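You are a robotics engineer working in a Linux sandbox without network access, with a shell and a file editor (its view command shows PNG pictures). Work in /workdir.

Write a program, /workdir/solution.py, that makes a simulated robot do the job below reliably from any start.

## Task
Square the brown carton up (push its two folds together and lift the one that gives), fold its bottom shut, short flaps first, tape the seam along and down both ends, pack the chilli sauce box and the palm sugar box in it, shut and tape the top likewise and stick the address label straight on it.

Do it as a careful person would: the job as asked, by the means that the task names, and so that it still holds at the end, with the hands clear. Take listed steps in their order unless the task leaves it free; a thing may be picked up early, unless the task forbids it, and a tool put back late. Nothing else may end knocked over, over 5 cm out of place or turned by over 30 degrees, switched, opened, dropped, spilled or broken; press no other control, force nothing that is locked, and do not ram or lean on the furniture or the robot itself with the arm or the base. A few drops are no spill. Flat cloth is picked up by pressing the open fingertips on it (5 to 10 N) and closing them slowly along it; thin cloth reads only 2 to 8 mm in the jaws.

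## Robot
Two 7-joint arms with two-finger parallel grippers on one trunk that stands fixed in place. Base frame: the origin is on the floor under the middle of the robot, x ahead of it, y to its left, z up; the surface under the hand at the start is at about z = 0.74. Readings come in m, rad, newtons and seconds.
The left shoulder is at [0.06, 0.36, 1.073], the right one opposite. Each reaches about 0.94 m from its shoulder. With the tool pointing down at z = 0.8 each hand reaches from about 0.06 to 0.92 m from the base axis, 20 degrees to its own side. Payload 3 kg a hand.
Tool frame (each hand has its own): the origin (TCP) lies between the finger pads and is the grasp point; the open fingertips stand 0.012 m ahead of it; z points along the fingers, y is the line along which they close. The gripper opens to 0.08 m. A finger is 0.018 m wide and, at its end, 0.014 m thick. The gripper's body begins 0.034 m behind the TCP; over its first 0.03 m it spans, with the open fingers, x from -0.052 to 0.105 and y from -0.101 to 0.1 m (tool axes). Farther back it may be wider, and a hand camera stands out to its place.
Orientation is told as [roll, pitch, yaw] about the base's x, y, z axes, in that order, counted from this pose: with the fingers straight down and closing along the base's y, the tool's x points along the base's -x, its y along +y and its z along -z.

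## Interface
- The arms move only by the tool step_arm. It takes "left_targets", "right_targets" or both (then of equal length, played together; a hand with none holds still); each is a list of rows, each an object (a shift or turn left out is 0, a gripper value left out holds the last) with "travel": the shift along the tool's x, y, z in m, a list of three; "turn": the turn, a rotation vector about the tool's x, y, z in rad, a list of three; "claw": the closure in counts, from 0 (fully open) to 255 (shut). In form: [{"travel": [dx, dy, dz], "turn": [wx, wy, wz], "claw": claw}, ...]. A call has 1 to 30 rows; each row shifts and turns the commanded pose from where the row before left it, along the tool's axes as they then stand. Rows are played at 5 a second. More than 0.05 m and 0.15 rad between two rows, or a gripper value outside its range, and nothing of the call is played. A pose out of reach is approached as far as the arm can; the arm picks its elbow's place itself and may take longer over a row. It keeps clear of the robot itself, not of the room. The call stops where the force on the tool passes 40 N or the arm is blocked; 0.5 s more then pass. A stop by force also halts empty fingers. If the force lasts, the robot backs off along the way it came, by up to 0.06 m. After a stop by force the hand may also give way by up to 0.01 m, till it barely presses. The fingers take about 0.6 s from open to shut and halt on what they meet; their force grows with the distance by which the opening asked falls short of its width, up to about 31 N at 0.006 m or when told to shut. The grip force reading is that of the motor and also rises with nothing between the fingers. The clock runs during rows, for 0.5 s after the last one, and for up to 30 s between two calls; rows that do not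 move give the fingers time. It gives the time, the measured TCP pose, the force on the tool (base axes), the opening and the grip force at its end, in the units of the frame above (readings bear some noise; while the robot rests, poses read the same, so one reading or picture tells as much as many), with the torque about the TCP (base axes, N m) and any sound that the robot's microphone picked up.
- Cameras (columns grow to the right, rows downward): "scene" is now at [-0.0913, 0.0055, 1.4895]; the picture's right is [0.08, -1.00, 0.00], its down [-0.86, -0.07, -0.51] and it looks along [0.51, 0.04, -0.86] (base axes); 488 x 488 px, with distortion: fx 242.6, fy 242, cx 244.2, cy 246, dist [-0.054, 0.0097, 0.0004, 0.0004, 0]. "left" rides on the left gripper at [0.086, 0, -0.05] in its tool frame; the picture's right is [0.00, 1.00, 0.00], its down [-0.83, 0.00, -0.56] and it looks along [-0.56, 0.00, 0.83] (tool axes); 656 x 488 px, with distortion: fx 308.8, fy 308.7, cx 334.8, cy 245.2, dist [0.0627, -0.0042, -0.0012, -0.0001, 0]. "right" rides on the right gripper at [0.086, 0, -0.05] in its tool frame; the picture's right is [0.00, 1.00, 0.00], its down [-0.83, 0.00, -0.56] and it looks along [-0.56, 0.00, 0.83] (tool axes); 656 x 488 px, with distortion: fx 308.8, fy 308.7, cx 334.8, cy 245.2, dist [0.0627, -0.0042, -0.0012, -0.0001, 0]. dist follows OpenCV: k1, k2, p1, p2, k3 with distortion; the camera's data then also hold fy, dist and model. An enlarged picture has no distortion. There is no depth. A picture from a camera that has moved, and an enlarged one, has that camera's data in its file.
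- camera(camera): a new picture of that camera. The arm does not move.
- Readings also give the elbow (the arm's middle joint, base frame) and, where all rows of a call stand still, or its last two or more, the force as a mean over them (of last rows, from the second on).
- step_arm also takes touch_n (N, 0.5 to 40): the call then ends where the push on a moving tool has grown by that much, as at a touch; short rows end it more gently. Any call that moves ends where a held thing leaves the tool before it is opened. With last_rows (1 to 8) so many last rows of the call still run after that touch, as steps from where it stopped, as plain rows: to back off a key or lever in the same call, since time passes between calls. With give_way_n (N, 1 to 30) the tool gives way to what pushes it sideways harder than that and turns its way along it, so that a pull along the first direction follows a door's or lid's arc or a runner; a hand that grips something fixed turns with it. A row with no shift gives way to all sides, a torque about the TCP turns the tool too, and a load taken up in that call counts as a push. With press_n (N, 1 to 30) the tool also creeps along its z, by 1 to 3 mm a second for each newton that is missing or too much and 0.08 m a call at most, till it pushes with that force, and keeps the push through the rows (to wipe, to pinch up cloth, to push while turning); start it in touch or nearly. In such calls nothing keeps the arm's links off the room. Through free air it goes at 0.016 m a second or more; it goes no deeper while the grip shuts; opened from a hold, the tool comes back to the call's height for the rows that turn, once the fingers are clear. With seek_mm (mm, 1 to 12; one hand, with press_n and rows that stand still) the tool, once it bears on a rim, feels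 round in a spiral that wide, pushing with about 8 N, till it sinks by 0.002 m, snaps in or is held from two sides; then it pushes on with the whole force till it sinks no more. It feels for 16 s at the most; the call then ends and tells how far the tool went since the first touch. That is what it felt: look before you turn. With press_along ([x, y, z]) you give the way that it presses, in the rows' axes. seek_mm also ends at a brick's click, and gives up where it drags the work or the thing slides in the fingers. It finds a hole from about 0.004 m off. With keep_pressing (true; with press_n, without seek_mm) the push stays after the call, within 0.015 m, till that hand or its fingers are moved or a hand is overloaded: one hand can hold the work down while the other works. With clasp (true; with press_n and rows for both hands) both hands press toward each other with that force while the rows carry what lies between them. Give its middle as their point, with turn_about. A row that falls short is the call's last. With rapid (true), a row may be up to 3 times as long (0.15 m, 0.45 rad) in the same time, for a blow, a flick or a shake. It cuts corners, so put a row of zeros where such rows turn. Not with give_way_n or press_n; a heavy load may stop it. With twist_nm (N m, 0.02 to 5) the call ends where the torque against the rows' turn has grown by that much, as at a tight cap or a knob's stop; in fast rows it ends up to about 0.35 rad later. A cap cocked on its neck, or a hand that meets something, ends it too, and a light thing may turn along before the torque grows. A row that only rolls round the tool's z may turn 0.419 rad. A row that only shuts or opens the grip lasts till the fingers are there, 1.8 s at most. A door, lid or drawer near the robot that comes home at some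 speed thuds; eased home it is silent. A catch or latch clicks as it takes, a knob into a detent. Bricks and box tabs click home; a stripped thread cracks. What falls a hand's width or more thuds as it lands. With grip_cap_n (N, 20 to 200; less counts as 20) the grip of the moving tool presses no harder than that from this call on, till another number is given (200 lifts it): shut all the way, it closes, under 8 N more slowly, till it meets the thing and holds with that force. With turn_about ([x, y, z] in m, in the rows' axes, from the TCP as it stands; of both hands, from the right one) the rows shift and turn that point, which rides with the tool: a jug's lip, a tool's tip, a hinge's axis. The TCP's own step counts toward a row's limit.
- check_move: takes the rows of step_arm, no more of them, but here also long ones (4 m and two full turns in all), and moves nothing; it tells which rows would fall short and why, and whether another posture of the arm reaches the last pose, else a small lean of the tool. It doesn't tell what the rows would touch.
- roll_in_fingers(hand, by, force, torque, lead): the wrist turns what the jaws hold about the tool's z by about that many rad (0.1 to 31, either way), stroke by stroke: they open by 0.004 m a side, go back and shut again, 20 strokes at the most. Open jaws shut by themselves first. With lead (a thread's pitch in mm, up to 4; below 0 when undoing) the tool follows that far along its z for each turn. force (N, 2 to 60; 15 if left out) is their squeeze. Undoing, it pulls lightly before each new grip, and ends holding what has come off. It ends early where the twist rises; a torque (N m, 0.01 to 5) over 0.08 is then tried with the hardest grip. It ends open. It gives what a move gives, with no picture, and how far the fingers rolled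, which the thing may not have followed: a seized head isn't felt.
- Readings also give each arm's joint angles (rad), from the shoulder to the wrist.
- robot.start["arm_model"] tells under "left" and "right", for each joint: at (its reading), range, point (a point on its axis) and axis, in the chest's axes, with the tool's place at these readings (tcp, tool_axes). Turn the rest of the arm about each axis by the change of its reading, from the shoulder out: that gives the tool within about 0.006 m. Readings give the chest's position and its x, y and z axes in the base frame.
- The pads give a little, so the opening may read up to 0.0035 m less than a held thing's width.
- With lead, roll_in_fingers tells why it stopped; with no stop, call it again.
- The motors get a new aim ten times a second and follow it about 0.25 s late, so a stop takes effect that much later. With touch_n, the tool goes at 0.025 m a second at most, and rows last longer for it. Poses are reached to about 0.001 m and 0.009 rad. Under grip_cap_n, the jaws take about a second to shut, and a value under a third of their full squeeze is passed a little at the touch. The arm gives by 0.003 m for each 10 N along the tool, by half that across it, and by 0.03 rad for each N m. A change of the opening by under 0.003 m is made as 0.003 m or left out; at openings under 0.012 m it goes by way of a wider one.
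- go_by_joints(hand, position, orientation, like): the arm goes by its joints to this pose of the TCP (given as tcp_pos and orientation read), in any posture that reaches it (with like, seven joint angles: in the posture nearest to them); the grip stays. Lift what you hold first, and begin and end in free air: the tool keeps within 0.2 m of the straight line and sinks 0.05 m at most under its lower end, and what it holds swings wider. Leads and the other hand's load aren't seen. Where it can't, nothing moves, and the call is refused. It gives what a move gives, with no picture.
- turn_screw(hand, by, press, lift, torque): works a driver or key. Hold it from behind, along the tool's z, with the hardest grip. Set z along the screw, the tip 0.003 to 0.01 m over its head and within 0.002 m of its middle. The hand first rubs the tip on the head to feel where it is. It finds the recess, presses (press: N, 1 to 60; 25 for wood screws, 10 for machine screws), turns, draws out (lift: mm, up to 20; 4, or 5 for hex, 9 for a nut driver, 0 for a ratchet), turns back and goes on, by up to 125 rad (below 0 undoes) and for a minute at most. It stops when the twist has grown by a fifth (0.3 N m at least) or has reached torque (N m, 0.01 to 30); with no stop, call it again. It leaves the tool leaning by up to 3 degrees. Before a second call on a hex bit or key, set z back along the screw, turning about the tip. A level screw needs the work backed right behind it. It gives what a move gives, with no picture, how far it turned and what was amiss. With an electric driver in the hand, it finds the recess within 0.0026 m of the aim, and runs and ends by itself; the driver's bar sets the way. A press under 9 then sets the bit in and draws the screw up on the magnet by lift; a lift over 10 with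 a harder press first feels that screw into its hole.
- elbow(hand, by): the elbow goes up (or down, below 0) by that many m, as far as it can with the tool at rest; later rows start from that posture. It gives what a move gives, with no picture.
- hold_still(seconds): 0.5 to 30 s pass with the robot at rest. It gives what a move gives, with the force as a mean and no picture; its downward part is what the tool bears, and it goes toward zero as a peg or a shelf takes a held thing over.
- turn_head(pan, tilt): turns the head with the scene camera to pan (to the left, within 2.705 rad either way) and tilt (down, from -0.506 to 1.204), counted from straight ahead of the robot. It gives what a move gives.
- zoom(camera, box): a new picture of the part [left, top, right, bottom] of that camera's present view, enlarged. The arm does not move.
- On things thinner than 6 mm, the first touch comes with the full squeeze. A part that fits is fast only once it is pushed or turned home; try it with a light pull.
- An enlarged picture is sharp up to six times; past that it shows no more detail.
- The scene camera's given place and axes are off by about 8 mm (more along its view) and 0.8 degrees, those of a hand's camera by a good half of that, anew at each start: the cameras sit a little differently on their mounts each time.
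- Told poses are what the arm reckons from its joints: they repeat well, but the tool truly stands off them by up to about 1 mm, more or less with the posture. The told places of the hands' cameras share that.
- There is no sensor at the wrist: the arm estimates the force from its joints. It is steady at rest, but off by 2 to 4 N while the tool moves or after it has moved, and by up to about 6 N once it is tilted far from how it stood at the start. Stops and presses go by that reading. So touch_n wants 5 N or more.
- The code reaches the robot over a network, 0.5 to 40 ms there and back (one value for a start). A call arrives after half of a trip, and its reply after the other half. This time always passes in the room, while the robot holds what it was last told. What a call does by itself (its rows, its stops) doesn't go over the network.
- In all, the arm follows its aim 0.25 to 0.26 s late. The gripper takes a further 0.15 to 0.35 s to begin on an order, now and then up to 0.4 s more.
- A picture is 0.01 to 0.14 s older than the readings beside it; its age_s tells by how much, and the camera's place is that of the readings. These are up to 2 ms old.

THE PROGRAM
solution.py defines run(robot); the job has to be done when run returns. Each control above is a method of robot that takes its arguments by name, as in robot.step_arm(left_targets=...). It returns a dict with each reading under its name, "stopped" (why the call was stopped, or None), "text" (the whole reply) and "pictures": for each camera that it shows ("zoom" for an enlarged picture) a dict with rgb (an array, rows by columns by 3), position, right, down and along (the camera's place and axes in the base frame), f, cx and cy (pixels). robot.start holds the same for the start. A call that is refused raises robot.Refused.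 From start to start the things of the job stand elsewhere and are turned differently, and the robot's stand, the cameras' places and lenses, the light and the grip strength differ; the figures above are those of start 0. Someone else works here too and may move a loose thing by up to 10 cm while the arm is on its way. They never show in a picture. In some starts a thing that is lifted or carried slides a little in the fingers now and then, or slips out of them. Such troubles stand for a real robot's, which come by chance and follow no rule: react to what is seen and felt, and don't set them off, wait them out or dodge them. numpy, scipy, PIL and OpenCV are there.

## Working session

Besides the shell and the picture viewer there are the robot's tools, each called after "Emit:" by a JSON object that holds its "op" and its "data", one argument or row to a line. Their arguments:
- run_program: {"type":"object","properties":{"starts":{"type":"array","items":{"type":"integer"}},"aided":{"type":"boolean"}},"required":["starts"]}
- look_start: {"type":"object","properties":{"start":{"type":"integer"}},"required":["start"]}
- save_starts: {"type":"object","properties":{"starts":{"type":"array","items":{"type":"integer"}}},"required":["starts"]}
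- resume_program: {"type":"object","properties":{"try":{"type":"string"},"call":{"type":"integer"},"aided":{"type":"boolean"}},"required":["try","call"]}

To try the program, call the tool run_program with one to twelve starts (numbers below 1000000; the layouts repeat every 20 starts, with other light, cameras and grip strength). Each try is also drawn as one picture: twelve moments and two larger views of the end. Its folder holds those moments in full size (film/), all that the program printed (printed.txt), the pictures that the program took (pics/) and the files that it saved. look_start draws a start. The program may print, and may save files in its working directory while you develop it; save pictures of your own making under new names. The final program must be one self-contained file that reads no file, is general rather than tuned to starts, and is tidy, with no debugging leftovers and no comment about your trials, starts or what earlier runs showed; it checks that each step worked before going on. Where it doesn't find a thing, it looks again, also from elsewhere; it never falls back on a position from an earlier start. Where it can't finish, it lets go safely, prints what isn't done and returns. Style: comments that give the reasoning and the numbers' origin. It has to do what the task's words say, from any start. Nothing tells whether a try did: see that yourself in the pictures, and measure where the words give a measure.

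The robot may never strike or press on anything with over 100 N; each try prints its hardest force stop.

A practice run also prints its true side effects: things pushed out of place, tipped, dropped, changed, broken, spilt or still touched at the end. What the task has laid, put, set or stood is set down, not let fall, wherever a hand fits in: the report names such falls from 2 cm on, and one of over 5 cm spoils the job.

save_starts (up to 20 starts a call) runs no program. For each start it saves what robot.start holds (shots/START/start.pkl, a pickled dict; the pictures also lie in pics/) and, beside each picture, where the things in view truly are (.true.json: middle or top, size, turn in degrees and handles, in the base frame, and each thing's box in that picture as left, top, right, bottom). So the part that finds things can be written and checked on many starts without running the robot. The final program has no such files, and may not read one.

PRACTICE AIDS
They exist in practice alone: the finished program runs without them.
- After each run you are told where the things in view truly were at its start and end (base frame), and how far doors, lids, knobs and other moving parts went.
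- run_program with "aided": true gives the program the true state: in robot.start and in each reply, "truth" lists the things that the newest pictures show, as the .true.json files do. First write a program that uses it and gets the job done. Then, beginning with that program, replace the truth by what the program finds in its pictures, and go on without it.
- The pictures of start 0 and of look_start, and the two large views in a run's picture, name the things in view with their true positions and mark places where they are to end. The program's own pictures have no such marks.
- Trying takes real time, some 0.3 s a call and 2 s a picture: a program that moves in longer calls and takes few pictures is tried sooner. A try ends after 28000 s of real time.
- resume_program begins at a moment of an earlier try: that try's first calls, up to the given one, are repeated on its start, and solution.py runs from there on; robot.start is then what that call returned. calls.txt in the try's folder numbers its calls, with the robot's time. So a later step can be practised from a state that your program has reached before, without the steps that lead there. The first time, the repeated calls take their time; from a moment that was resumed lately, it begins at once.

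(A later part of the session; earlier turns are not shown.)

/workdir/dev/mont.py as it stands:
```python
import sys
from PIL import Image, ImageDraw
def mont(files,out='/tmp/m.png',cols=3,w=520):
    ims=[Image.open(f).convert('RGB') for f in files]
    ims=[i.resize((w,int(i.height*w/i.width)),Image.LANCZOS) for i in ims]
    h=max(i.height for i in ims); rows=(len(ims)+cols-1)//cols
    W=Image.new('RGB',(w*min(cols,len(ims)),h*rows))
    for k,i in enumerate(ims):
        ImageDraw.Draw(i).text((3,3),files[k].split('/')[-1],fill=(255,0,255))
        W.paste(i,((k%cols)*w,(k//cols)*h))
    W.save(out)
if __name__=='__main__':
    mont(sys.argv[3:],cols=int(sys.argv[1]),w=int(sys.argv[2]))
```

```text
truly, parts that move: brown carton back bottom flap turns from 90 (shut) to 0 (open) degrees: 0 at the start, -88.1 to 90 on the way, 90 at the end; brown carton back wall turns from 90 (shut) to 0 (open) degrees: 178 at the start, 45 to 178 on the way, 92.1 at the end; brown carton front bottom flap turns from 90 (shut) to 0 (open) degrees: 0 at the start, -2.3 to 90 on the way, 90 at the end; brown carton left bottom flap turns from 90 (shut) to 0 (open) degrees: 0 at the start, 0 to 89.8 on the way, 89.7 at the end; brown carton left wall turns from 90 (shut) to 0 (open) degrees: 2 at the start, 2 to 135 on the way, 87.9 at the end; brown carton back top flap turns from 90 (shut) to 0 (open) degrees: 0 at the start, -87.2 to 90 on the way, 89.9 at the end; brown carton front top flap turns from 90 (shut) to 0 (open) degrees: 0 at the start, -89.7 to 90 on the way, 89.8 at the end; brown carton left top flap turns from 90 (shut) to 0 (open) degrees: 0 at the start, 0 to 89.7 on the way, 89.7 at the end
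SPY 83  open_sleeve:836 stopped in row 6 (left hand): the force on the tool passed its limit at 40 N (the readings are from after the stop); the commanded pose is now the measured one ['stops so far: 1, the hardest at 40 N']
TROUBLE call 451 left hand out of reach, approached as far as the arm can: row 11 (row 11: the arm is stretched; short by 0.008 m and 0.07 rad) [('stick_label', 1508), ('press_label', 1328), ('go', 212), ('move', 177), ('take', 194)]

start 413: the program ran to its end; ended at 881 s after 468 calls; force stops 0; side effects: none; picture: runs/099_start413/film.png
truly, at the start (base frame, m): brown carton middle [0.564, -0.193, 0.742], turned -99.0 degrees; chilli sauce box middle [0.487, -0.001, 0.775], turned 8.0 degrees; brown carton inside top [0.52, -0.186, 0.828], turned -99.0 degrees; palm sugar box middle [0.556, 0.197, 0.765], turned 94.0 degrees; address label middle [0.651, 0.131, 0.815], turned -77.0 degrees; label feeder middle [0.677, 0.137, 0.777], turned -77.0 degrees; brown carton back wall middle [0.538, -0.361, 0.752], turned to 178.0 degrees (shut 90.0, open 0.0); brown carton back top flap middle [0.631, -0.375, 0.752], turned to 0.0 degrees (shut 90.0, open 0.0); brown carton back bottom flap middle [0.445, -0.347, 0.752], turned to 0.0 degrees (shut 90.0, open 0.0); brown carton left wall middle [0.569, -0.158, 0.749], turned to 2.0 degrees (shut 90.0, open 0.0); brown carton left bottom flap middle [0.48, -0.145, 0.749], turned to 0.0 degrees (shut 90.0, open 0.0); brown carton front top flap middle [0.657, -0.207, 0.742], turned to 0.0 degrees (shut 90.0, open 0.0); brown carton front bottom flap middle [0.471, -0.179, 0.742], turned to 0.0 degrees (shut 90.0, open 0.0); brown carton left top flap middle [0.658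, -0.172, 0.749], turned to 0.0 degrees (shut 90.0, open 0.0); leaflet middle [0.861, -0.198, 0.873], turned -84.0 degrees
truly, at the end (base frame, m): brown carton middle [0.591, -0.079, 0.792], turned -79.0 degrees; address label middle [0.553, -0.09, 0.845], turned -168.0 degrees; brown carton left wall middle [0.482, 0.02, 0.792], turned to 87.9 degrees (shut 90.0, open 0.0); jar lid middle [0.615, 0.52, 0.755], turned -90.0 degrees; brown carton left top flap middle [0.493, -0.022, 0.839], turned to 89.7 degrees (shut 90.0, open 0.0); red tape gun middle [0.598, -0.665, 0.769], turned 5.0 degrees; label feeder middle [0.677, 0.137, 0.777], turned -77.0 degrees
truly, parts that move: brown carton back wall turns from 90 (shut) to 0 (open) degrees: 178 at the start, 45 to 178 on the way, 92.1 at the end; brown carton back top flap turns from 90 (shut) to 0 (open) degrees: 0 at the start, -89.8 to 90.3 on the way, 89.9 at the end; brown carton back bottom flap turns from 90 (shut) to 0 (open) degrees: 0 at the start, -88.6 to 90.1 on the way, 90 at the end; brown carton left wall turns from 90 (shut) to 0 (open) degrees: 2 at the start, 2 to 135 on the way, 87.9 at the end; brown carton left bottom flap turns from 90 (shut) to 0 (open) degrees: 0 at the start, 0 to 89.8 on the way, 89.7 at the end; brown carton front top flap turns from 90 (shut) to 0 (open) degrees: 0 at the start, -88.5 to 90.3 on the way, 90 at the end; brown carton front bottom flap turns from 90 (shut) to 0 (open) degrees: 0 at the start, -2.2 to 90 on the way, 90 at the end; brown carton left top flap turns from 90 (shut) to 0 (open) degrees: 0 at the start, 0 to 90 on the way, 89.7 at the end
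label slant 0.3987844244868626
done t=880 calls 468 real 1586

start 414: the program ran to its end; ended at 974 s after 510 calls; force stops 1, the hardest at 40 N; side effects: none; picture: runs/099_start414/film.png
truly, at the start (base frame, m): brown carton middle [0.586, -0.182, 0.742], turned -105.0 degrees; chilli sauce box middle [0.514, 0.034, 0.775], turned 23.0 degrees; brown carton inside top [0.543, -0.17, 0.828], turned -105.0 degrees; palm sugar box middle [0.476, 0.191, 0.765], turned -138.0 degrees; address label middle [0.704, 0.042, 0.815], turned -104.0 degrees; brown carton back bottom flap middle [0.45, -0.321, 0.752], turned to 0.0 degrees (shut 90.0, open 0.0); brown carton back wall middle [0.541, -0.345, 0.752], turned to 178.0 degrees (shut 90.0, open 0.0); brown carton front bottom flap middle [0.495, -0.157, 0.742], turned to 0.0 degrees (shut 90.0, open 0.0); brown carton left bottom flap middle [0.508, -0.124, 0.749], turned to 0.0 degrees (shut 90.0, open 0.0); brown carton left wall middle [0.595, -0.148, 0.749], turned to 2.0 degrees (shut 90.0, open 0.0); brown carton back top flap middle [0.631, -0.37, 0.752], turned to 0.0 degrees (shut 90.0, open 0.0); brown carton front top flap middle [0.676, -0.206, 0.742], turned to 0.0 degrees (shut 90.0, open 0.0); brown carton left top flap middle [0.682, -0.171, 0.749], turned to 0.0 degrees (shut 90.0, open 0.0); label feeder middle [0.73, 0.036, 0.777], turned -104.0 degrees
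truly, at the end (base frame, m): brown carton middle [0.59, -0.08, 0.792], turned -77.0 degrees; address label middle [0.552, -0.094, 0.846], turned -166.0 degrees; brown carton left wall middle [0.479, 0.018, 0.792], turned to 88.7 degrees (shut 90.0, open 0.0); jar lid middle [0.615, 0.52, 0.755], turned -90.0 degrees; brown carton left top flap middle [0.49, -0.024, 0.839], turned to 89.7 degrees (shut 90.0, open 0.0); red tape gun middle [0.608, -0.651, 0.769], turned -16.0 degrees
truly, parts that move: brown carton back bottom flap turns from 90 (shut) to 0 (open) degrees: 0 at the start, -89.4 to 90.1 on the way, 90 at the end; brown carton back wall turns from 90 (shut) to 0 (open) degrees: 178 at the start, 45 to 178 on the way, 91.3 at the end; brown carton front bottom flap turns from 90 (shut) to 0 (open) degrees: 0 at the start, -2.4 to 90 on the way, 90 at the end; brown carton left bottom flap turns from 90 (shut) to 0 (open) degrees: 0 at the start, 0 to 89.8 on the way, 89.7 at the end; brown carton left wall turns from 90 (shut) to 0 (open) degrees: 2 at the start, 2 to 135 on the way, 88.7 at the end; brown carton back top flap turns from 90 (shut) to 0 (open) degrees: 0 at the start, -89.7 to 90 on the way, 89.8 at the end; brown carton front top flap turns from 90 (shut) to 0 (open) degrees: 0 at the start, -89.4 to 90 on the way, 90 at the end; brown carton left top flap turns from 90 (shut) to 0 (open) degrees: 0 at the start, -0.2 to 89.7 on the way, 89.7 at the end
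SPY 94 make_room slide_flat:776 stopped in row 3 (right hand): the force on the tool passed its limit at 40 N (the readings are from after the stop); the commanded pose is now the measured one ['stops so far: 1, the hardest at 40 N']
label slant 0.386680106764544
done t=973 calls 510 real 1657

start 417: the program ran to its end; ended at 898 s after 467 calls; force stops 0; side effects: none; picture: runs/099_start417/film.png
truly, at the start (base frame, m): brown carton middle [0.567, -0.235, 0.742], turned -76.0 degrees; chilli sauce box middle [0.446, 0.065, 0.775], turned 100.0 degrees; brown carton inside top [0.524, -0.245, 0.828], turned -76.0 degrees; palm sugar box middle [0.64, 0.182, 0.765], turned 26.0 degrees; address label middle [0.64, 0.007, 0.815], turned -73.0 degrees; label feeder middle [0.665, 0.015, 0.777], turned -73.0 degrees; brown carton back bottom flap middle [0.516, -0.422, 0.752], turned to 0.0 degrees (shut 90.0, open 0.0); brown carton back wall middle [0.607, -0.4, 0.752], turned to 178.0 degrees (shut 90.0, open 0.0); brown carton front bottom flap middle [0.476, -0.257, 0.742], turned to 0.0 degrees (shut 90.0, open 0.0); brown carton left bottom flap middle [0.472, -0.222, 0.749], turned to 0.0 degrees (shut 90.0, open 0.0); brown carton left wall middle [0.559, -0.201, 0.749], turned to 2.0 degrees (shut 90.0, open 0.0); brown carton back top flap middle [0.699, -0.378, 0.752], turned to 0.0 degrees (shut 90.0, open 0.0); brown carton front top flap middle [0.658, -0.213, 0.742], turned to 0.0 degrees (shut 90.0, open 0.0); brown carton left top flap middle [0.646, -0.179, 0.749], turned to 0.0 degrees (shut 90.0, open 0.0); jar lid middle [0.615, 0.47, 0.755], turned -90.0 degrees; leaflet middle [0.89, -0.316, 0.873], turned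 -86.0 degrees
truly, at the end (base frame, m): brown carton middle [0.59, -0.212, 0.792], turned -74.0 degrees; address label middle [0.553, -0.23, 0.845], turned -164.0 degrees; brown carton right top flap middle [0.527, -0.315, 0.839], turned to 89.7 degrees (shut 90.0, open 0.0); brown carton right wall middle [0.54, -0.356, 0.792], turned to 87.8 degrees (shut 90.0, open 0.0); brown carton back top flap middle [0.466, -0.253, 0.843], turned to 89.9 degrees (shut 90.0, open 0.0); jar lid middle [0.615, 0.47, 0.755], turned -90.0 degrees; red tape gun middle [0.578, -0.647, 0.769], turned -9.0 degrees; brown carton front top flap middle [0.549, -0.224, 0.843], turned to 90.0 degrees (shut 90.0, open 0.0); brown carton back wall middle [0.425, -0.265, 0.792], turned to 92.2 degrees (shut 90.0, open 0.0); jar lid middle [0.615, 0.56, 0.755], turned -90.0 degrees
truly, parts that move: brown carton back bottom flap turns from 90 (shut) to 0 (open) degrees: 0 at the start, -88.1 to 90 on the way, 90 at the end; brown carton back wall turns from 90 (shut) to 0 (open) degrees: 178 at the start, 45 to 178 on the way, 92.2 at the end; brown carton front bottom flap turns from 90 (shut) to 0 (open) degrees: 0 at the start, -1.9 to 90 on the way, 90 at the end; brown carton left bottom flap turns from 90 (shut) to 0 (open) degrees: 0 at the start, 0 to 89.8 on the way, 89.7 at the end; brown carton left wall turns from 90 (shut) to 0 (open) degrees: 2 at the start, 2 to 135 on the way, 87.8 at the end; brown carton back top flap turns from 90 (shut) to 0 (open) degrees: 0 at the start, -89.7 to 90.3 on the way, 89.9 at the end; brown carton front top flap turns from 90 (shut) to 0 (open) degrees: 0 at the start, -88.3 to 90.2 on the way, 90 at the end; brown carton left top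 flap turns from 90 (shut) to 0 (open) degrees: 0 at the start, 0 to 90.2 on the way, 89.7 at the end
label slant 0.1721167064034148
done t=898 calls 467 real 2059

start 418: the program ran to its end; ended at 283 s after 189 calls; force stops 5, the hardest at 40 N; side effects: none; picture: runs/099_start418/film.png
truly, at the start (base frame, m): brown carton middle [0.559, -0.166, 0.742], turned -118.0 degrees; chilli sauce box middle [0.46, 0.091, 0.775], turned -13.0 degrees; brown carton inside top [0.52, -0.145, 0.828], turned -118.0 degrees; palm sugar box middle [0.57, 0.27, 0.765], turned -123.0 degrees; address label middle [0.625, 0.055, 0.815], turned -83.0 degrees; brown carton back top flap middle [0.56, -0.36, 0.752], turned to 0.0 degrees (shut 90.0, open 0.0); brown carton back wall middle [0.478, -0.315, 0.752], turned to 178.0 degrees (shut 90.0, open 0.0); brown carton front top flap middle [0.641, -0.211, 0.742], turned to 0.0 degrees (shut 90.0, open 0.0); brown carton back bottom flap middle [0.395, -0.271, 0.752], turned to 0.0 degrees (shut 90.0, open 0.0); label feeder middle [0.651, 0.059, 0.777], turned -83.0 degrees; brown carton left top flap middle [0.655, -0.178, 0.749], turned to 0.0 degrees (shut 90.0, open 0.0); brown carton left wall middle [0.576, -0.135, 0.749], turned to 2.0 degrees (shut 90.0, open 0.0); brown carton front bottom flap middle [0.476, -0.121, 0.742], turned to 0.0 degrees (shut 90.0, open 0.0); red tape gun middle [0.621, -0.54, 0.769], turned 2.0 degrees; brown carton left bottom flap middle [0.497, -0.092, 0.749], turned to 0.0 degrees (shut 90.0, open 0.0); leaflet middle [0.867, -0.207, 0.873], turned -80.0 degrees
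truly, at the end (base frame, m): brown carton middle [0.389, -0.112, 0.876], turned -85.0 degrees; chilli sauce box middle [0.701, 0.21, 0.775], turned -30.0 degrees; brown carton inside top [0.475, -0.104, 0.921], turned -85.0 degrees; palm sugar box middle [0.57, 0.27, 0.765], turned -123.0 degrees; address label middle [0.625, 0.057, 0.815], turned -84.0 degrees; brown carton right bottom flap middle [0.487, -0.214, 0.96], turned to 30.9 degrees (shut 90.0, open 0.0); brown carton left bottom flap middle [0.464, -0.013, 0.962], turned to 27.3 degrees (shut 90.0, open 0.0); brown carton left wall middle [0.465, 0.007, 0.876], turned to 82.6 degrees (shut 90.0, open 0.0); brown carton right wall middle [0.486, -0.236, 0.876], turned to 82.6 degrees (shut 90.0, open 0.0); red tape gun middle [0.621, -0.54, 0.769], turned 2.0 degrees; jar lid middle [0.565, 0.57, 0.755], turned -90.0 degrees; brown carton left top flap middle [0.465, 0.007, 0.787], turned to -0.1 degrees (shut 90.0, open 0.0); brown carton front bottom flap middle [0.388, -0.112, 0.97], turned to -1.4 degrees (shut 90.0, open 0.0)
truly, parts that move: brown carton back top flap turns from 90 (shut) to 0 (open) degrees: 0 at the start, -0.1 to 1.6 on the way, 1 at the end; brown carton back wall turns from 90 (shut) to 0 (open) degrees: 178 at the start, 45 to 178 on the way, 95.8 at the end; brown carton front top flap turns from 90 (shut) to 0 (open) degrees: 0 at the start, 0 to 1.4 on the way, 0.9 at the end; brown carton back bottom flap turns from 90 (shut) to 0 (open) degrees: 0 at the start, -89.3 to 0 on the way, -43.4 at the end; brown carton left top flap turns from 90 (shut) to 0 (open) degrees: 0 at the start, -0.5 to 0 on the way, -0.1 at the end; brown carton left wall turns from 90 (shut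) to 0 (open) degrees: 2 at the start, 2 to 135 on the way, 82.6 at the end; brown carton front bottom flap turns from 90 (shut) to 0 (open) degrees: 0 at the start, -3.8 to 0.2 on the way, -1.4 at the end; brown carton left bottom flap turns from 90 (shut) to 0 (open) degrees: 0 at the start, 0 to 55 on the way, 27.3 at the end
SPY 49 make_room slide_flat:776 stopped in row 12 (right hand): the force on the tool passed its limit at 40 N (the readings are from after the stop); the commanded pose is now the measured one ['stops so far: 1, the hardest at 40 N']
SPY 64 make_room slide_flat:776 stopped in row 6 (right hand): the force on the tool passed its limit at 40 N (the readings are from after the stop); the commanded pose is now the measured one ['stops so far: 2, the hardest at 40 N']
SPY 77 make_room slide_flat:776 stopped in row 5 (right hand): the force on the tool passed its limit at 40 N (the readings are from after the stop); the commanded pose is now the measured one ['stops so far: 3, the hardest at 40 N']
SPY 104 make_room slide_flat:776 stopped in row 3 (right hand): the force on the tool passed its limit at 40 N (the readings are from after the stop); the commanded pose is now the measured one ['stops so far: 4, the hardest at 40 N']
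SPY 182  shut_flaps:992 stopped in row 7 (left hand): the force on the tool passed its limit at 40 N (the readings are from after the stop); the commanded pose is now the measured one ['stops so far: 5, the hardest at 40 N']
TROUBLE call 182 stopped in row 7 (left hand): the force on the tool passed its limit at 40 N (the readings are from after the stop); the commanded pose is now the measured one [('<lambda>', 1356), ('shut', 1427), ('shut_flaps', 992), ('move', 177), ('take', 192)]

start 419: the program ran to its end; ended at 563 s after 309 calls; force stops 1, the hardest at 54 N; side effects: none; picture: runs/099_start419/film.png
truly, at the start (base frame, m): brown carton middle [0.515, -0.264, 0.742], turned -78.0 degrees; chilli sauce box middle [0.398, -0.048, 0.775], turned -36.0 degrees; brown carton inside top [0.471, -0.273, 0.828], turned -78.0 degrees; palm sugar box middle [0.468, 0.145, 0.765], turned -18.0 degrees; address label middle [0.556, 0.016, 0.815], turned -86.0 degrees; label feeder middle [0.582, 0.018, 0.777], turned -86.0 degrees; brown carton back bottom flap middle [0.457, -0.449, 0.752], turned to 0.0 degrees (shut 90.0, open 0.0); brown carton back wall middle [0.549, -0.43, 0.752], turned to 178.0 degrees (shut 90.0, open 0.0); brown carton back top flap middle [0.641, -0.411, 0.752], turned to 0.0 degrees (shut 90.0, open 0.0); brown carton front bottom flap middle [0.423, -0.283, 0.742], turned to 0.0 degrees (shut 90.0, open 0.0); brown carton left bottom flap middle [0.42, -0.248, 0.749], turned to 0.0 degrees (shut 90.0, open 0.0); brown carton left wall middle [0.508, -0.229, 0.749], turned to 2.0 degrees (shut 90.0, open 0.0); red tape gun middle [0.522, -0.624, 0.769], turned 13.0 degrees; brown carton front top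 flap middle [0.607, -0.245, 0.742], turned to 0.0 degrees (shut 90.0, open 0.0); brown carton left top flap middle [0.596, -0.211, 0.749], turned to 0.0 degrees (shut 90.0, open 0.0); leaflet middle [0.83, -0.256, 0.873], turned -77.0 degrees
truly, at the end (base frame, m): brown carton middle [0.381, -0.261, 0.793], turned 111.0 degrees; chilli sauce box middle [0.502, -0.173, 0.821], turned -69.0 degrees; brown carton inside top [0.462, -0.231, 0.748], turned 111.0 degrees; palm sugar box middle [0.434, -0.261, 0.772], turned -69.0 degrees; address label middle [0.556, 0.016, 0.815], turned -86.0 degrees; brown carton left top flap middle [0.494, -0.317, 0.872], turned to 40.8 degrees (shut 90.0, open 0.0); brown carton front top flap middle [0.353, -0.272, 0.874], turned to -43.7 degrees (shut 90.0, open 0.0); jar lid middle [0.565, 0.47, 0.755], turned -90.0 degrees; brown carton left wall middle [0.505, -0.343, 0.792], turned to 88.6 degrees (shut 90.0, open 0.0); red tape gun middle [0.525, -0.625, 0.769], turned 12.0 degrees; jar lid middle [0.565, 0.56, 0.755], turned -90.0 degrees; brown carton back top flap middle [0.57, -0.186, 0.875], turned to -42.7 degrees (shut 90.0, open 0.0)
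truly, parts that move: brown carton back bottom flap turns from 90 (shut) to 0 (open) degrees: 0 at the start, -86.8 to 90 on the way, 89.9 at the end; brown carton back wall turns from 90 (shut) to 0 (open) degrees: 178 at the start, 45.1 to 178 on the way, 91.4 at the end; brown carton back top flap turns from 90 (shut) to 0 (open) degrees: 0 at the start, -88.6 to 3 on the way, -42.7 at the end; brown carton front bottom flap turns from 90 (shut) to 0 (open) degrees: 0 at the start, -1.5 to 90 on the way, 89.9 at the end; brown carton left bottom flap turns from 90 (shut) to 0 (open) degrees: 0 at the start, 0 to 90.3 on the way, 89.7 at the end; brown carton left wall turns from 90 (shut) to 0 (open) degrees: 2 at the start, 2 to 134.9 on the way, 88.6 at the end; brown carton front top flap turns from 90 (shut) to 0 (open) degrees: 0 at the start, -89.1 to 1.4 on the way, -43.7 at the end; brown carton left top flap turns from 90 (shut) to 0 (open) degrees: 0 at the start, 0 to 72.6 on the way, 40.8 at the end
SPY 302  shut_flaps:992 stopped in row 12 (right hand): the force on the tool passed its limit at 54 N (the readings are from after the stop); the commanded pose is now the measured one ['stops so far: 1, the hardest at 54 N']
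TROUBLE call 302 stopped in row 12 (right hand): the force on the tool passed its limit at 54 N (the readings are from after the stop); the commanded pose is now the measured one [('<lambda>', 1361), ('shut', 1427), ('shut_flaps', 992), ('move', 177), ('take', 192)]
```

```bash
cd /workdir/dev; cat tr.sh; ./tr.sh 099_start400 '.' 150 | tail -32; rm -f /tmp/m.png; python3 mont.py 3 560 $(ls ../runs/099_start400/pics/*left.png | tail -3) $(ls ../runs/099_start410/pics/*zoom.png | tail -1) $(ls ../runs/099_start418/pics/*zoom.png | tail -1) $(ls ../runs/099_start419/pics/*zoom.png | tail -1)
```

```text
#!/bin/bash
# tr.sh RUN [grep pattern]: compact trace
cat /workdir/runs/$1*/trace.txt | sed -E 's/\[ +/[/g; s/ +/ /g; s/ \]/]/g; s/\. / /g; s/\.\]/]/g' | grep -E "${2:-.}" | cut -c1-${3:-200}
34 30 step park_box grip_box:1236 l[0.464 0.192 0.834] F[-0 -1 2] w0.0800 q[0.1 0.2 0.3 2.6 -0.1 0.4 0.6] 
35 32 step park_box grip_box:1238 l[0.463 0.192 0.822] F[-1 1 4] w0.0800 q[0.1 0.2 0.2 2.6 -0.2 0.3 0.7] stopped in row 5 (left hand): the force on th
36 33 step park_box grip_box:1241 l[0.463 0.192 0.822] F[-0 1 2] w0.0800 q[0.1 0.2 0.2 2.6 -0.2 0.3 0.7] 
37 34 step grip_box withdraw:232 l[0.463 0.193 1.05] F[-2 -1 -0] w0.0800 q[0.1 -0.3 0.3 2.5 0.1 1 0.5] 
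38 36 go_b grip_box withdraw:233 l[0.419 0.33 1.08] F[-1 -0 0] w0.0800 q[0 -0.6 0 2.6 0 1.1 0.1] 
39 zoom find guesses:637 scene
40 camera guesses pictures:629 scene
41 zoom find guesses:643 scene
# find chilli (0.5114, 0.2770, 8.2 deg) err 0.4 -0.0 0.2 0.96
42 38 step grip_box approach:681 l[0.511 0.276 0.89] F[1 0 1] w0.0800 q[0 0.1 0.1 2.5 -0 0.5 0.3] 
43 camera grip_box approach:681 left
# approach chilli (0.5120, 0.2771, 8.0 deg) err 1.0 -0.1 0.0 0.99
44 39 step park_box grip_box:1236 l[0.513 0.276 0.836] F[-1 1 0] w0.0800 q[0 0.2 0.1 2.5 -0.1 0.4 0.4] 
45 41 step park_box grip_box:1238 l[0.513 0.277 0.802] F[-1 -0 1] w0.0800 q[0.1 0.3 0.1 2.5 -0.1 0.3 0.4] stopped in row 8 (left hand): the force on t
46 42 step park_box grip_box:1241 l[0.513 0.277 0.802] F[-0 -0 2] w0.0800 q[0.1 0.3 0.1 2.5 -0.1 0.3 0.4] 
47 43 step grip_box withdraw:232 l[0.512 0.278 1.05] F[1 0 -1] w0.0800 q[0 -0.2 0.1 2.4 0 1 0.3] 
48 45 go_b grip_box withdraw:233 l[0.42 0.33 1.08] F[1 -1 -1] w0.0800 q[0 -0.6 0 2.6 0 1.1 0.1] 
49 zoom find guesses:637 scene
# find chilli (0.5114, 0.2770, 8.2 deg) err 0.4 -0.1 0.2 0.97
50 47 step grip_box approach:681 l[0.511 0.277 0.89] F[-1 -1 1] w0.0800 q[0 0.1 0.1 2.5 -0 0.5 0.3] 
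51 camera grip_box approach:681 left
# approach chilli (0.5118, 0.2773, 7.9 deg) err 0.8 0.2 -0.1 0.99
52 48 step park_box grip_box:1236 l[0.511 0.277 0.835] F[-1 -0 1] w0.0800 q[0 0.2 0.1 2.5 -0.1 0.4 0.4] 
53 50 step park_box grip_box:1238 l[0.512 0.277 0.802] F[-1 -1 1] w0.0800 q[0.1 0.3 0.1 2.5 -0.1 0.3 0.4] stopped in row 8 (left hand): the force on t
54 51 step park_box grip_box:1241 l[0.512 0.277 0.802] F[-1 -0 1] w0.0800 q[0.1 0.3 0.1 2.5 -0.1 0.3 0.4] 
55 53 step grip_box withdraw:232 l[0.511 0.279 1.05] F[0 -0 0] w0.0800 q[0 -0.2 0.1 2.4 0 1 0.3] 
56 54 go_b grip_box withdraw:233 l[0.42 0.33 1.08] F[-1 -1 -0] w0.0800 q[0 -0.6 0 2.6 0 1.1 0.1] 
57 zoom find guesses:637 scene
# find chilli (0.5114, 0.2769, 8.2 deg) err 0.4 -0.2 0.2 0.97
58 zoom :0 scene
59 55 step :0 l[0.42 0.33 1.08] F[-1 -1 -0] w0.0800 q[0 -0.6 0 2.6 0 1.1 0.1] 
60 56 step :0 r[0.45 -0.52 1.14] F[1 -1 -1] w0.0800 q[-0.3 -0.4 -0.1 2.3 -0 1.2 -0.4] 
```

View /tmp/m.png

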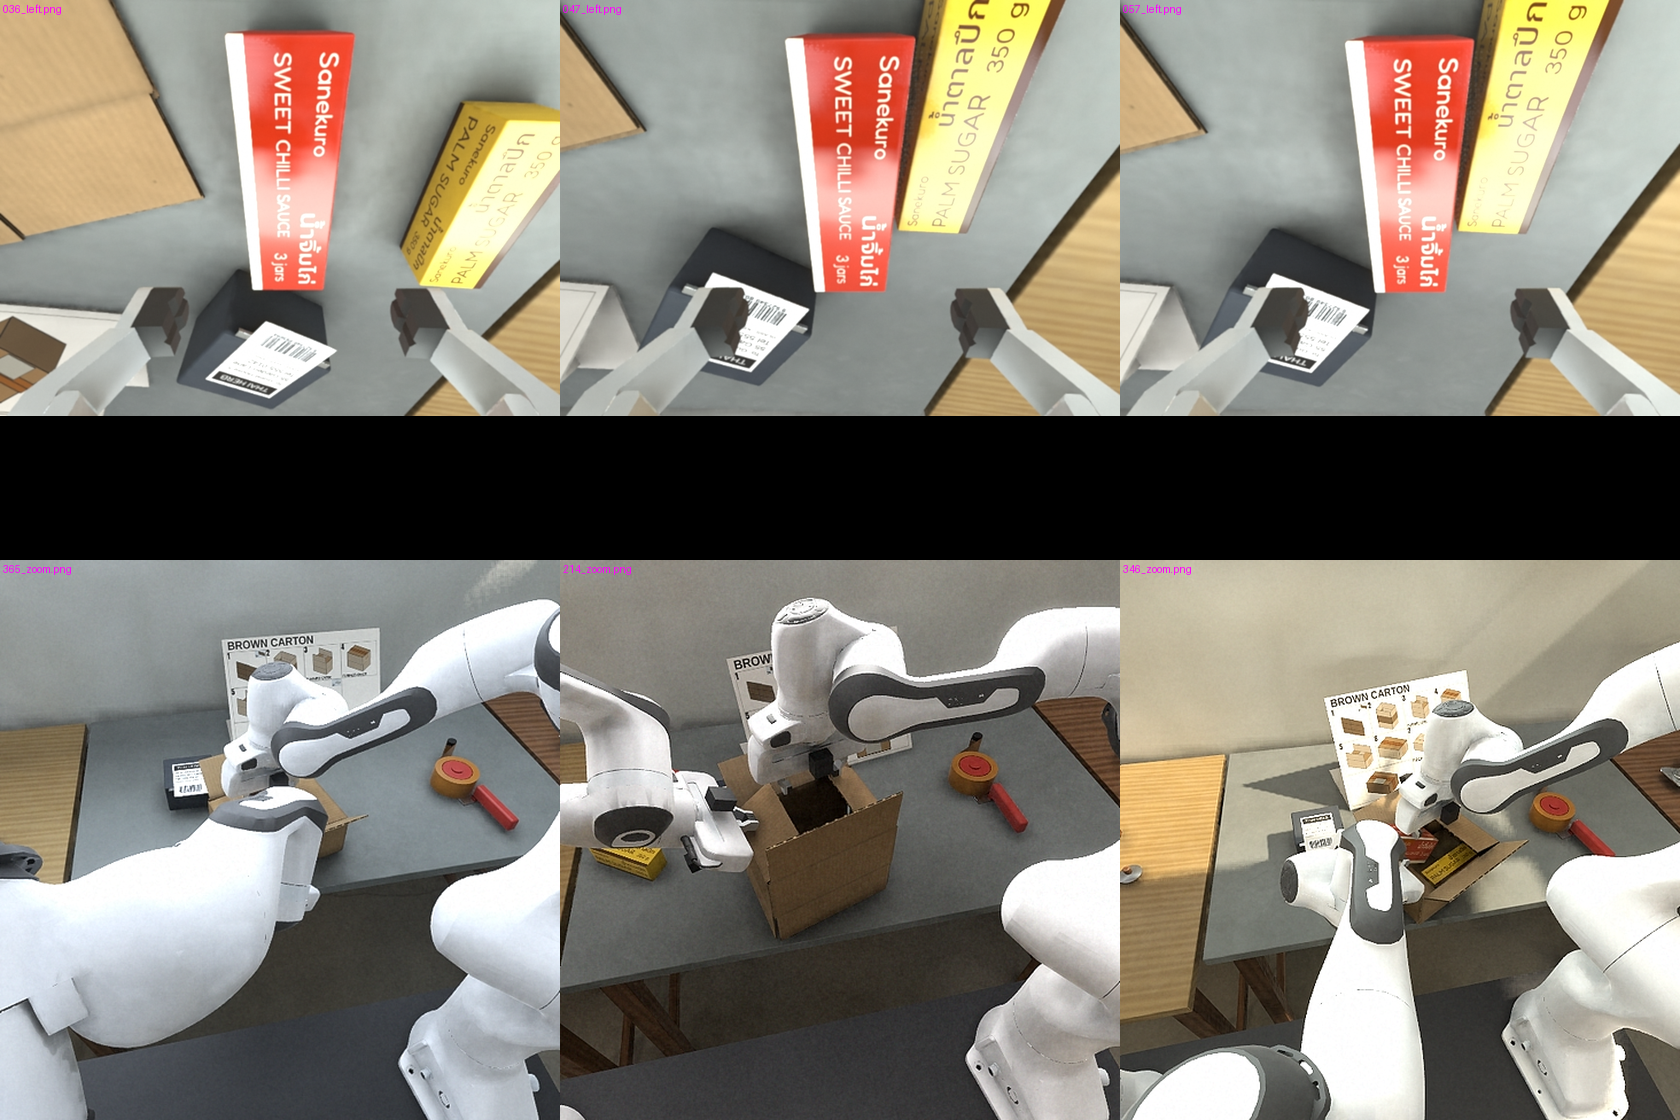

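```bash
cd /workdir/dev; ./tr.sh 099_start419 'pack|box|chilli|sugar' 135 | tail -36 | head -20; ./tr.sh 099_start410 'shut_flaps|locate' 230 | tail -9; ./tr.sh 099_start418 'shut_flaps|locate|slide_flat|work|find carton' 215 | sed -E 's/stopped in.*/STOP/' | sed -E '/slide_flat/s/q\[[^]]*\]//g; s/w0\.[0-9]* //g'; rm -f /tmp/m.png; python3 mont.py 4 420 $(ls ../runs/099_start419/pics/*left.png | tail -4)
```

```text
35 37 step park_box grip_box:1238 l[0.397 -0.048 0.797] F[0 2 0] w0.0800 q[0.5 0.5 0.3 2.3 -0.4 0.4 0.5] 
36 39 step park_box grip_box:1239 l[0.397 -0.048 0.797] F[1 2 0] w0.0550 q[0.5 0.5 0.3 2.3 -0.4 0.5 0.5] 
37 43 step make_room park_box:1256 l[0.612 0.172 0.812] F[-2 2 -4] w0.0550 q[0.1 0.5 0.2 2.1 -0.2 0.6 -0] 
38 45 step make_room park_box:1258 l[0.611 0.172 0.797] F[-1 1 -4] w0.0550 q[0.1 0.6 0.2 2.1 -0.2 0.5 -0] stopped in row 9 (left hand):
39 46 step make_room park_box:1259 l[0.612 0.172 0.797] F[-1 2 1] w0.0710 q[0.1 0.6 0.2 2.1 -0.2 0.5 -0] 
# find chilli (0.6084, 0.1724, -29.0 deg) err -2.8 -2.4 1.0 0.85
# find chilli (0.6082, 0.1722, -29.1 deg) err -2.9 -2.6 0.9 0.87
# STEP 5 pack the chilli sauce box call 264
# find chilli (0.6083, 0.1723, -29.1 deg) err -2.9 -2.5 0.9 0.87
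266 485 step grip_box approach:681 l[0.608 0.171 0.89] F[0 3 1] w0.0797 q[0.2 0.3 0.1 2.1 -0.1 0.7 -0.1] 
267 camera grip_box approach:681 left
# approach chilli (0.6110, 0.1715, -29.6 deg) err -0.1 -1.8 0.4 0.99
268 486 step pack_box grip_box:1236 l[0.61 0.169 0.836] F[0 2 -0] w0.0797 q[0.2 0.5 0.1 2.1 -0.1 0.6 -0.1] 
269 487 step pack_box grip_box:1238 l[0.611 0.17 0.807] F[-0 3 -1] w0.0797 q[0.2 0.5 0.1 2.1 -0.1 0.5 -0.1] 
270 489 step pack_box grip_box:1239 l[0.611 0.17 0.807] F[2 3 -0] w0.0550 q[0.2 0.5 0.1 2.1 -0.1 0.5 -0.1] 
271 496 step pack_box:1272 l[0.472 -0.255 0.9] F[-4 -2 7] w0.0550 q[0.8 0.8 0.3 1.4 -0.5 1 0.1] 
272 498 step pack_box:1272 l[0.481 -0.252 0.853] F[-2 2 9] w0.0550 q[0.9 0.9 0.2 1.4 -0.6 1 0.1] 
273 499 step pack_box:1275 l[0.48 -0.251 0.852] F[1 4 -0] w0.0550 q[0.9 0.9 0.2 1.3 -0.6 1 0.1] stopped in row 1 (left hand): the force
274 500 step pack_box:1276 l[0.48 -0.251 0.852] F[-0 1 1] w0.0630 q[0.9 0.9 0.2 1.3 -0.6 1 0.1] 
275 502 step pack_box:1277 l[0.475 -0.252 0.881] F[-1 2 -0] w0.0630 q[0.9 0.8 0.2 1.4 -0.6 1 0.1] 
# locate upright with its flaps spread carton (0.5590, -0.1713, 14.2 deg) skew -1.6 1.00
314 zoom loc locate:698 scene
# locate upright with its flaps spread carton (0.5591, -0.1714, 14.3 deg) skew -1.6 1.00
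315 547 go_b shut_flaps:989 l[0.495 0.08 1.1] F[1 -1 -0] w0.0801 q[-0.7 -0.5 1 2.5 1.7 1.2 -2] 
316 552 go_b shut_flaps:989 r[0.628 -0.443 1.1] F[1 2 -2] w0.0000 q[-1.5 0.8 1.7 1.9 -0.8 1.4 -3] 
317 554 step shut_flaps:990 l[0.533 -0.018 0.904] F[-0 0 0] w0.0000 q[-1.6 -0.6 2.1 2.3 2.2 1.1 -2.3] r[0.618 -0.26 0.922] F[-1 3 -1] w0.0798 q[-1 0.8 1.3 2.1 -1 1.1 -2.6] 
318 556 step shut_flaps:991 l[0.543 -0.054 0.878] F[-2 3 9] w0.0000 q[-1.6 -0.7 2.2 2.2 2.3 1.1 -2.3] r[0.604 -0.206 0.915] F[0 -4 -0] w0.0801 q[-0.9 0.8 1.3 2.1 -1 1 -2.5] 
319 559 step shut_flaps:992 l[0.546 -0.066 0.856] F[1 -1 2] w0.0000 q[-1.6 -0.8 2.2 2.1 2.3 1.1 -2.3] r[0.593 -0.162 0.855] F[1 0 3] w0.0801 q[-0.8 0.9 1.2 2.1 -1.1 1 -2.4] 
320 562 step shut_flaps:1001 l[0.376 -0.133 0.877] F[-1 -0 2] w0.0000 q[-1.1 -0.7 2.2 2.2 2.5 0.2 -1.9] stopped in row 10 (left hand): the force on the tool passed its limit at 40 N (the readings are from after the stop); the comm
# find carton (0.5288, -0.2384, -28.3 deg) err 7.3 6.9 -0.3 0.87
# find carton (0.5186, -0.2399, -28.2 deg) err -1.0 0.8 -0.2 1.00
# work (0.4510, -0.1000, 15.0 deg)
# find carton (0.5185, -0.2399, -28.2 deg) err -1.1 0.7 -0.2 1.00
# work (0.4510, -0.1000, 15.0 deg)
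46 51 step make_room slide_flat:775 l[0.528 -0.125 0.918] F[0 -0 0]  r[0.478 -0.315 0.922] F[-0 -2 -0]  
47 52 step make_room slide_flat:775 l[0.527 -0.125 0.774] F[-2 -1 1]  r[0.477 -0.314 0.778] F[-1 1 2]  
48 54 step make_room slide_flat:775 l[0.528 -0.124 0.765] F[-4 2 14]  r[0.477 -0.315 0.768] F[-4 0 12]  
49 57 step make_room slide_flat:776 l[0.413 -0.093 0.766] F[-1 -1 1]  r[0.492 -0.274 0.769] F[-4 -2 -1]  STOP
# find carton (0.4818, -0.2054, -1.3 deg) err 0.7 0.6 0.7 1.00
# work (0.4510, -0.1000, 15.0 deg)
61 74 step make_room slide_flat:775 l[0.439 -0.1 0.92] F[-1 0 2]  r[0.48 -0.29 0.923] F[-1 -1 1]  
62 76 step make_room slide_flat:775 l[0.44 -0.099 0.775] F[0 0 1]  r[0.48 -0.29 0.779] F[-2 -1 2]  
63 77 step make_room slide_flat:775 l[0.439 -0.1 0.765] F[-0 2 12]  r[0.479 -0.289 0.768] F[-2 0 12]  
64 79 step make_room slide_flat:776 l[0.413 -0.095 0.765] F[-2 1 3]  r[0.491 -0.271 0.768] F[-7 -2 11]  STOP
# find carton (0.4744, -0.2060, -0.5 deg) err -0.1 0.0 0.5 1.00
# work (0.4510, -0.1000, 15.0 deg)
74 93 step make_room slide_flat:775 l[0.43 -0.1 0.919] F[0 -0 1]  r[0.473 -0.29 0.922] F[0 -2 -0]  
75 94 step make_room slide_flat:775 l[0.431 -0.1 0.776] F[-0 -0 1]  r[0.473 -0.29 0.779] F[-1 -1 2]  
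76 96 step make_room slide_flat:775 l[0.431 -0.1 0.765] F[-2 2 11]  r[0.473 -0.291 0.768] F[-3 -0 13]  
77 97 step make_room slide_flat:776 l[0.421 -0.096 0.766] F[-0 -1 1]  r[0.482 -0.283 0.768] F[-1 -0 1]  STOP
# find carton (0.4735, -0.2062, -0.5 deg) err -0.0 0.8 0.5 1.00
# work (0.4510, -0.1000, 15.0 deg)
87 110 step make_room slide_flat:775 l[0.43 -0.099 0.917] F[-1 0 2]  r[0.47 -0.292 0.922] F[-1 -2 1]  
88 111 step make_room slide_flat:775 l[0.43 -0.099 0.773] F[0 0 1]  r[0.47 -0.293 0.778] F[0 -0 -0]  
89 112 step make_room slide_flat:775 l[0.43 -0.099 0.765] F[-3 4 17]  r[0.469 -0.292 0.768] F[-3 -1 11]  
90 114 step make_room slide_flat:776 l[0.407 -0.091 0.765] F[9 -1 14]  r[0.493 -0.267 0.768] F[-4 -8 12]  
91 116 step make_room slide_flat:777 l[0.403 -0.091 0.917] F[-0 0 1]  r[0.494 -0.265 0.922] F[-1 0 1]  
# find carton (0.4685, -0.2050, -0.6 deg) err 0.0 -0.0 0.4 1.00
# work (0.4510, -0.1000, 15.0 deg)
101 129 step make_room slide_flat:775 l[0.425 -0.099 0.919] F[-0 0 1]  r[0.468 -0.29 0.923] F[-1 -1 1]  
102 130 step make_room slide_flat:775 l[0.425 -0.099 0.775] F[-2 0 1]  r[0.468 -0.289 0.778] F[-1 -1 1]  
103 132 step make_room slide_flat:775 l[0.426 -0.099 0.765] F[-0 2 13]  r[0.468 -0.29 0.768] F[-2 -1 12]  
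104 132 step make_room slide_flat:776 l[0.423 -0.098 0.766] F[-0 -0 1]  r[0.473 -0.287 0.768] F[-1 -1 -0]  STOP
# find carton (0.4666, -0.2049, 0.0 deg) err -0.4 0.1 0.0 1.00
# work (0.4510, -0.1000, 15.0 deg)
114 147 step make_room slide_flat:775 l[0.42 -0.099 0.918] F[-1 -1 1]  r[0.464 -0.289 0.924] F[0 0 0]  
115 149 step make_room slide_flat:775 l[0.42 -0.099 0.775] F[-1 -0 2]  r[0.463 -0.288 0.78] F[-2 -1 0]  
116 150 step make_room slide_flat:775 l[0.42 -0.099 0.765] F[-2 2 15]  r[0.463 -0.289 0.768] F[-3 -0 10]  
117 152 step make_room slide_flat:776 l[0.403 -0.092 0.765] F[2 0 15]  r[0.492 -0.266 0.768] F[-4 -4 10]  
118 153 step make_room slide_flat:777 l[0.402 -0.091 0.918] F[0 -0 -0]  r[0.492 -0.264 0.924] F[1 -0 -2]  
# find carton (0.4728, -0.1832, 13.9 deg) err -0.7 0.4 -0.1 0.99
# work (0.4510, -0.1000, 15.0 deg)
153 zoom loc locate:698 scene
# locate opened carton (0.4582, -0.1265, 14.4 deg) err 1.6 1.1 0.4 skew 15.9 0.95
168 zoom loc locate:698 scene
# locate standing on its flaps carton (0.4504, -0.0991, 14.9 deg) err 2.6 0.3 -0.1 skew 0.0 0.98
177 zoom loc locate:698 scene
# locate standing with its far flap spread carton (0.4537, -0.0996, 15.5 deg) err 1.8 0.4 0.5 skew 2.1 0.99
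178 259 go_b shut_flaps:989 l[0.384 0.151 1.1] F[-1 -1 4] q[-0.2 -0.9 0.5 2.9 1.5 1.2 -1.9] 
179 264 go_b shut_flaps:989 r[0.528 -0.37 1.1] F[-0 -2 1] q[-1.5 1.4 2 2.2 -1.1 1.8 -2.6] 
180 265 step shut_flaps:990 l[0.424 0.053 0.987] F[-1 -1 5] q[-0.3 -0.3 0.9 2.7 2 0.8 -2.3] r[0.515 -0.187 1.004] F[1 -2 2] q[-1.1 1.3 1.8 2.3 -1.2 1.6 -2.2] 
181 268 step shut_flaps:991 l[0.435 0.016 0.962] F[-2 2 21] q[-0.3 -0.1 1 2.6 2.1 0.7 -2.5] r[0.5 -0.133 0.998] F[2 -5 2] q[-1 1.2 1.8 2.2 -1.2 1.5 -2.1] 
182 270 step shut_flaps:992 l[0.44 0.008 0.952] F[-1 0 12] q[-0.3 0 1 2.5 2.1 0.6 -2.6] r[0.495 -0.109 0.978] F[2 -4 2] q[-0.9 1.2 1.7 2.2 -1.2 1.5 -2.1] STOP
```

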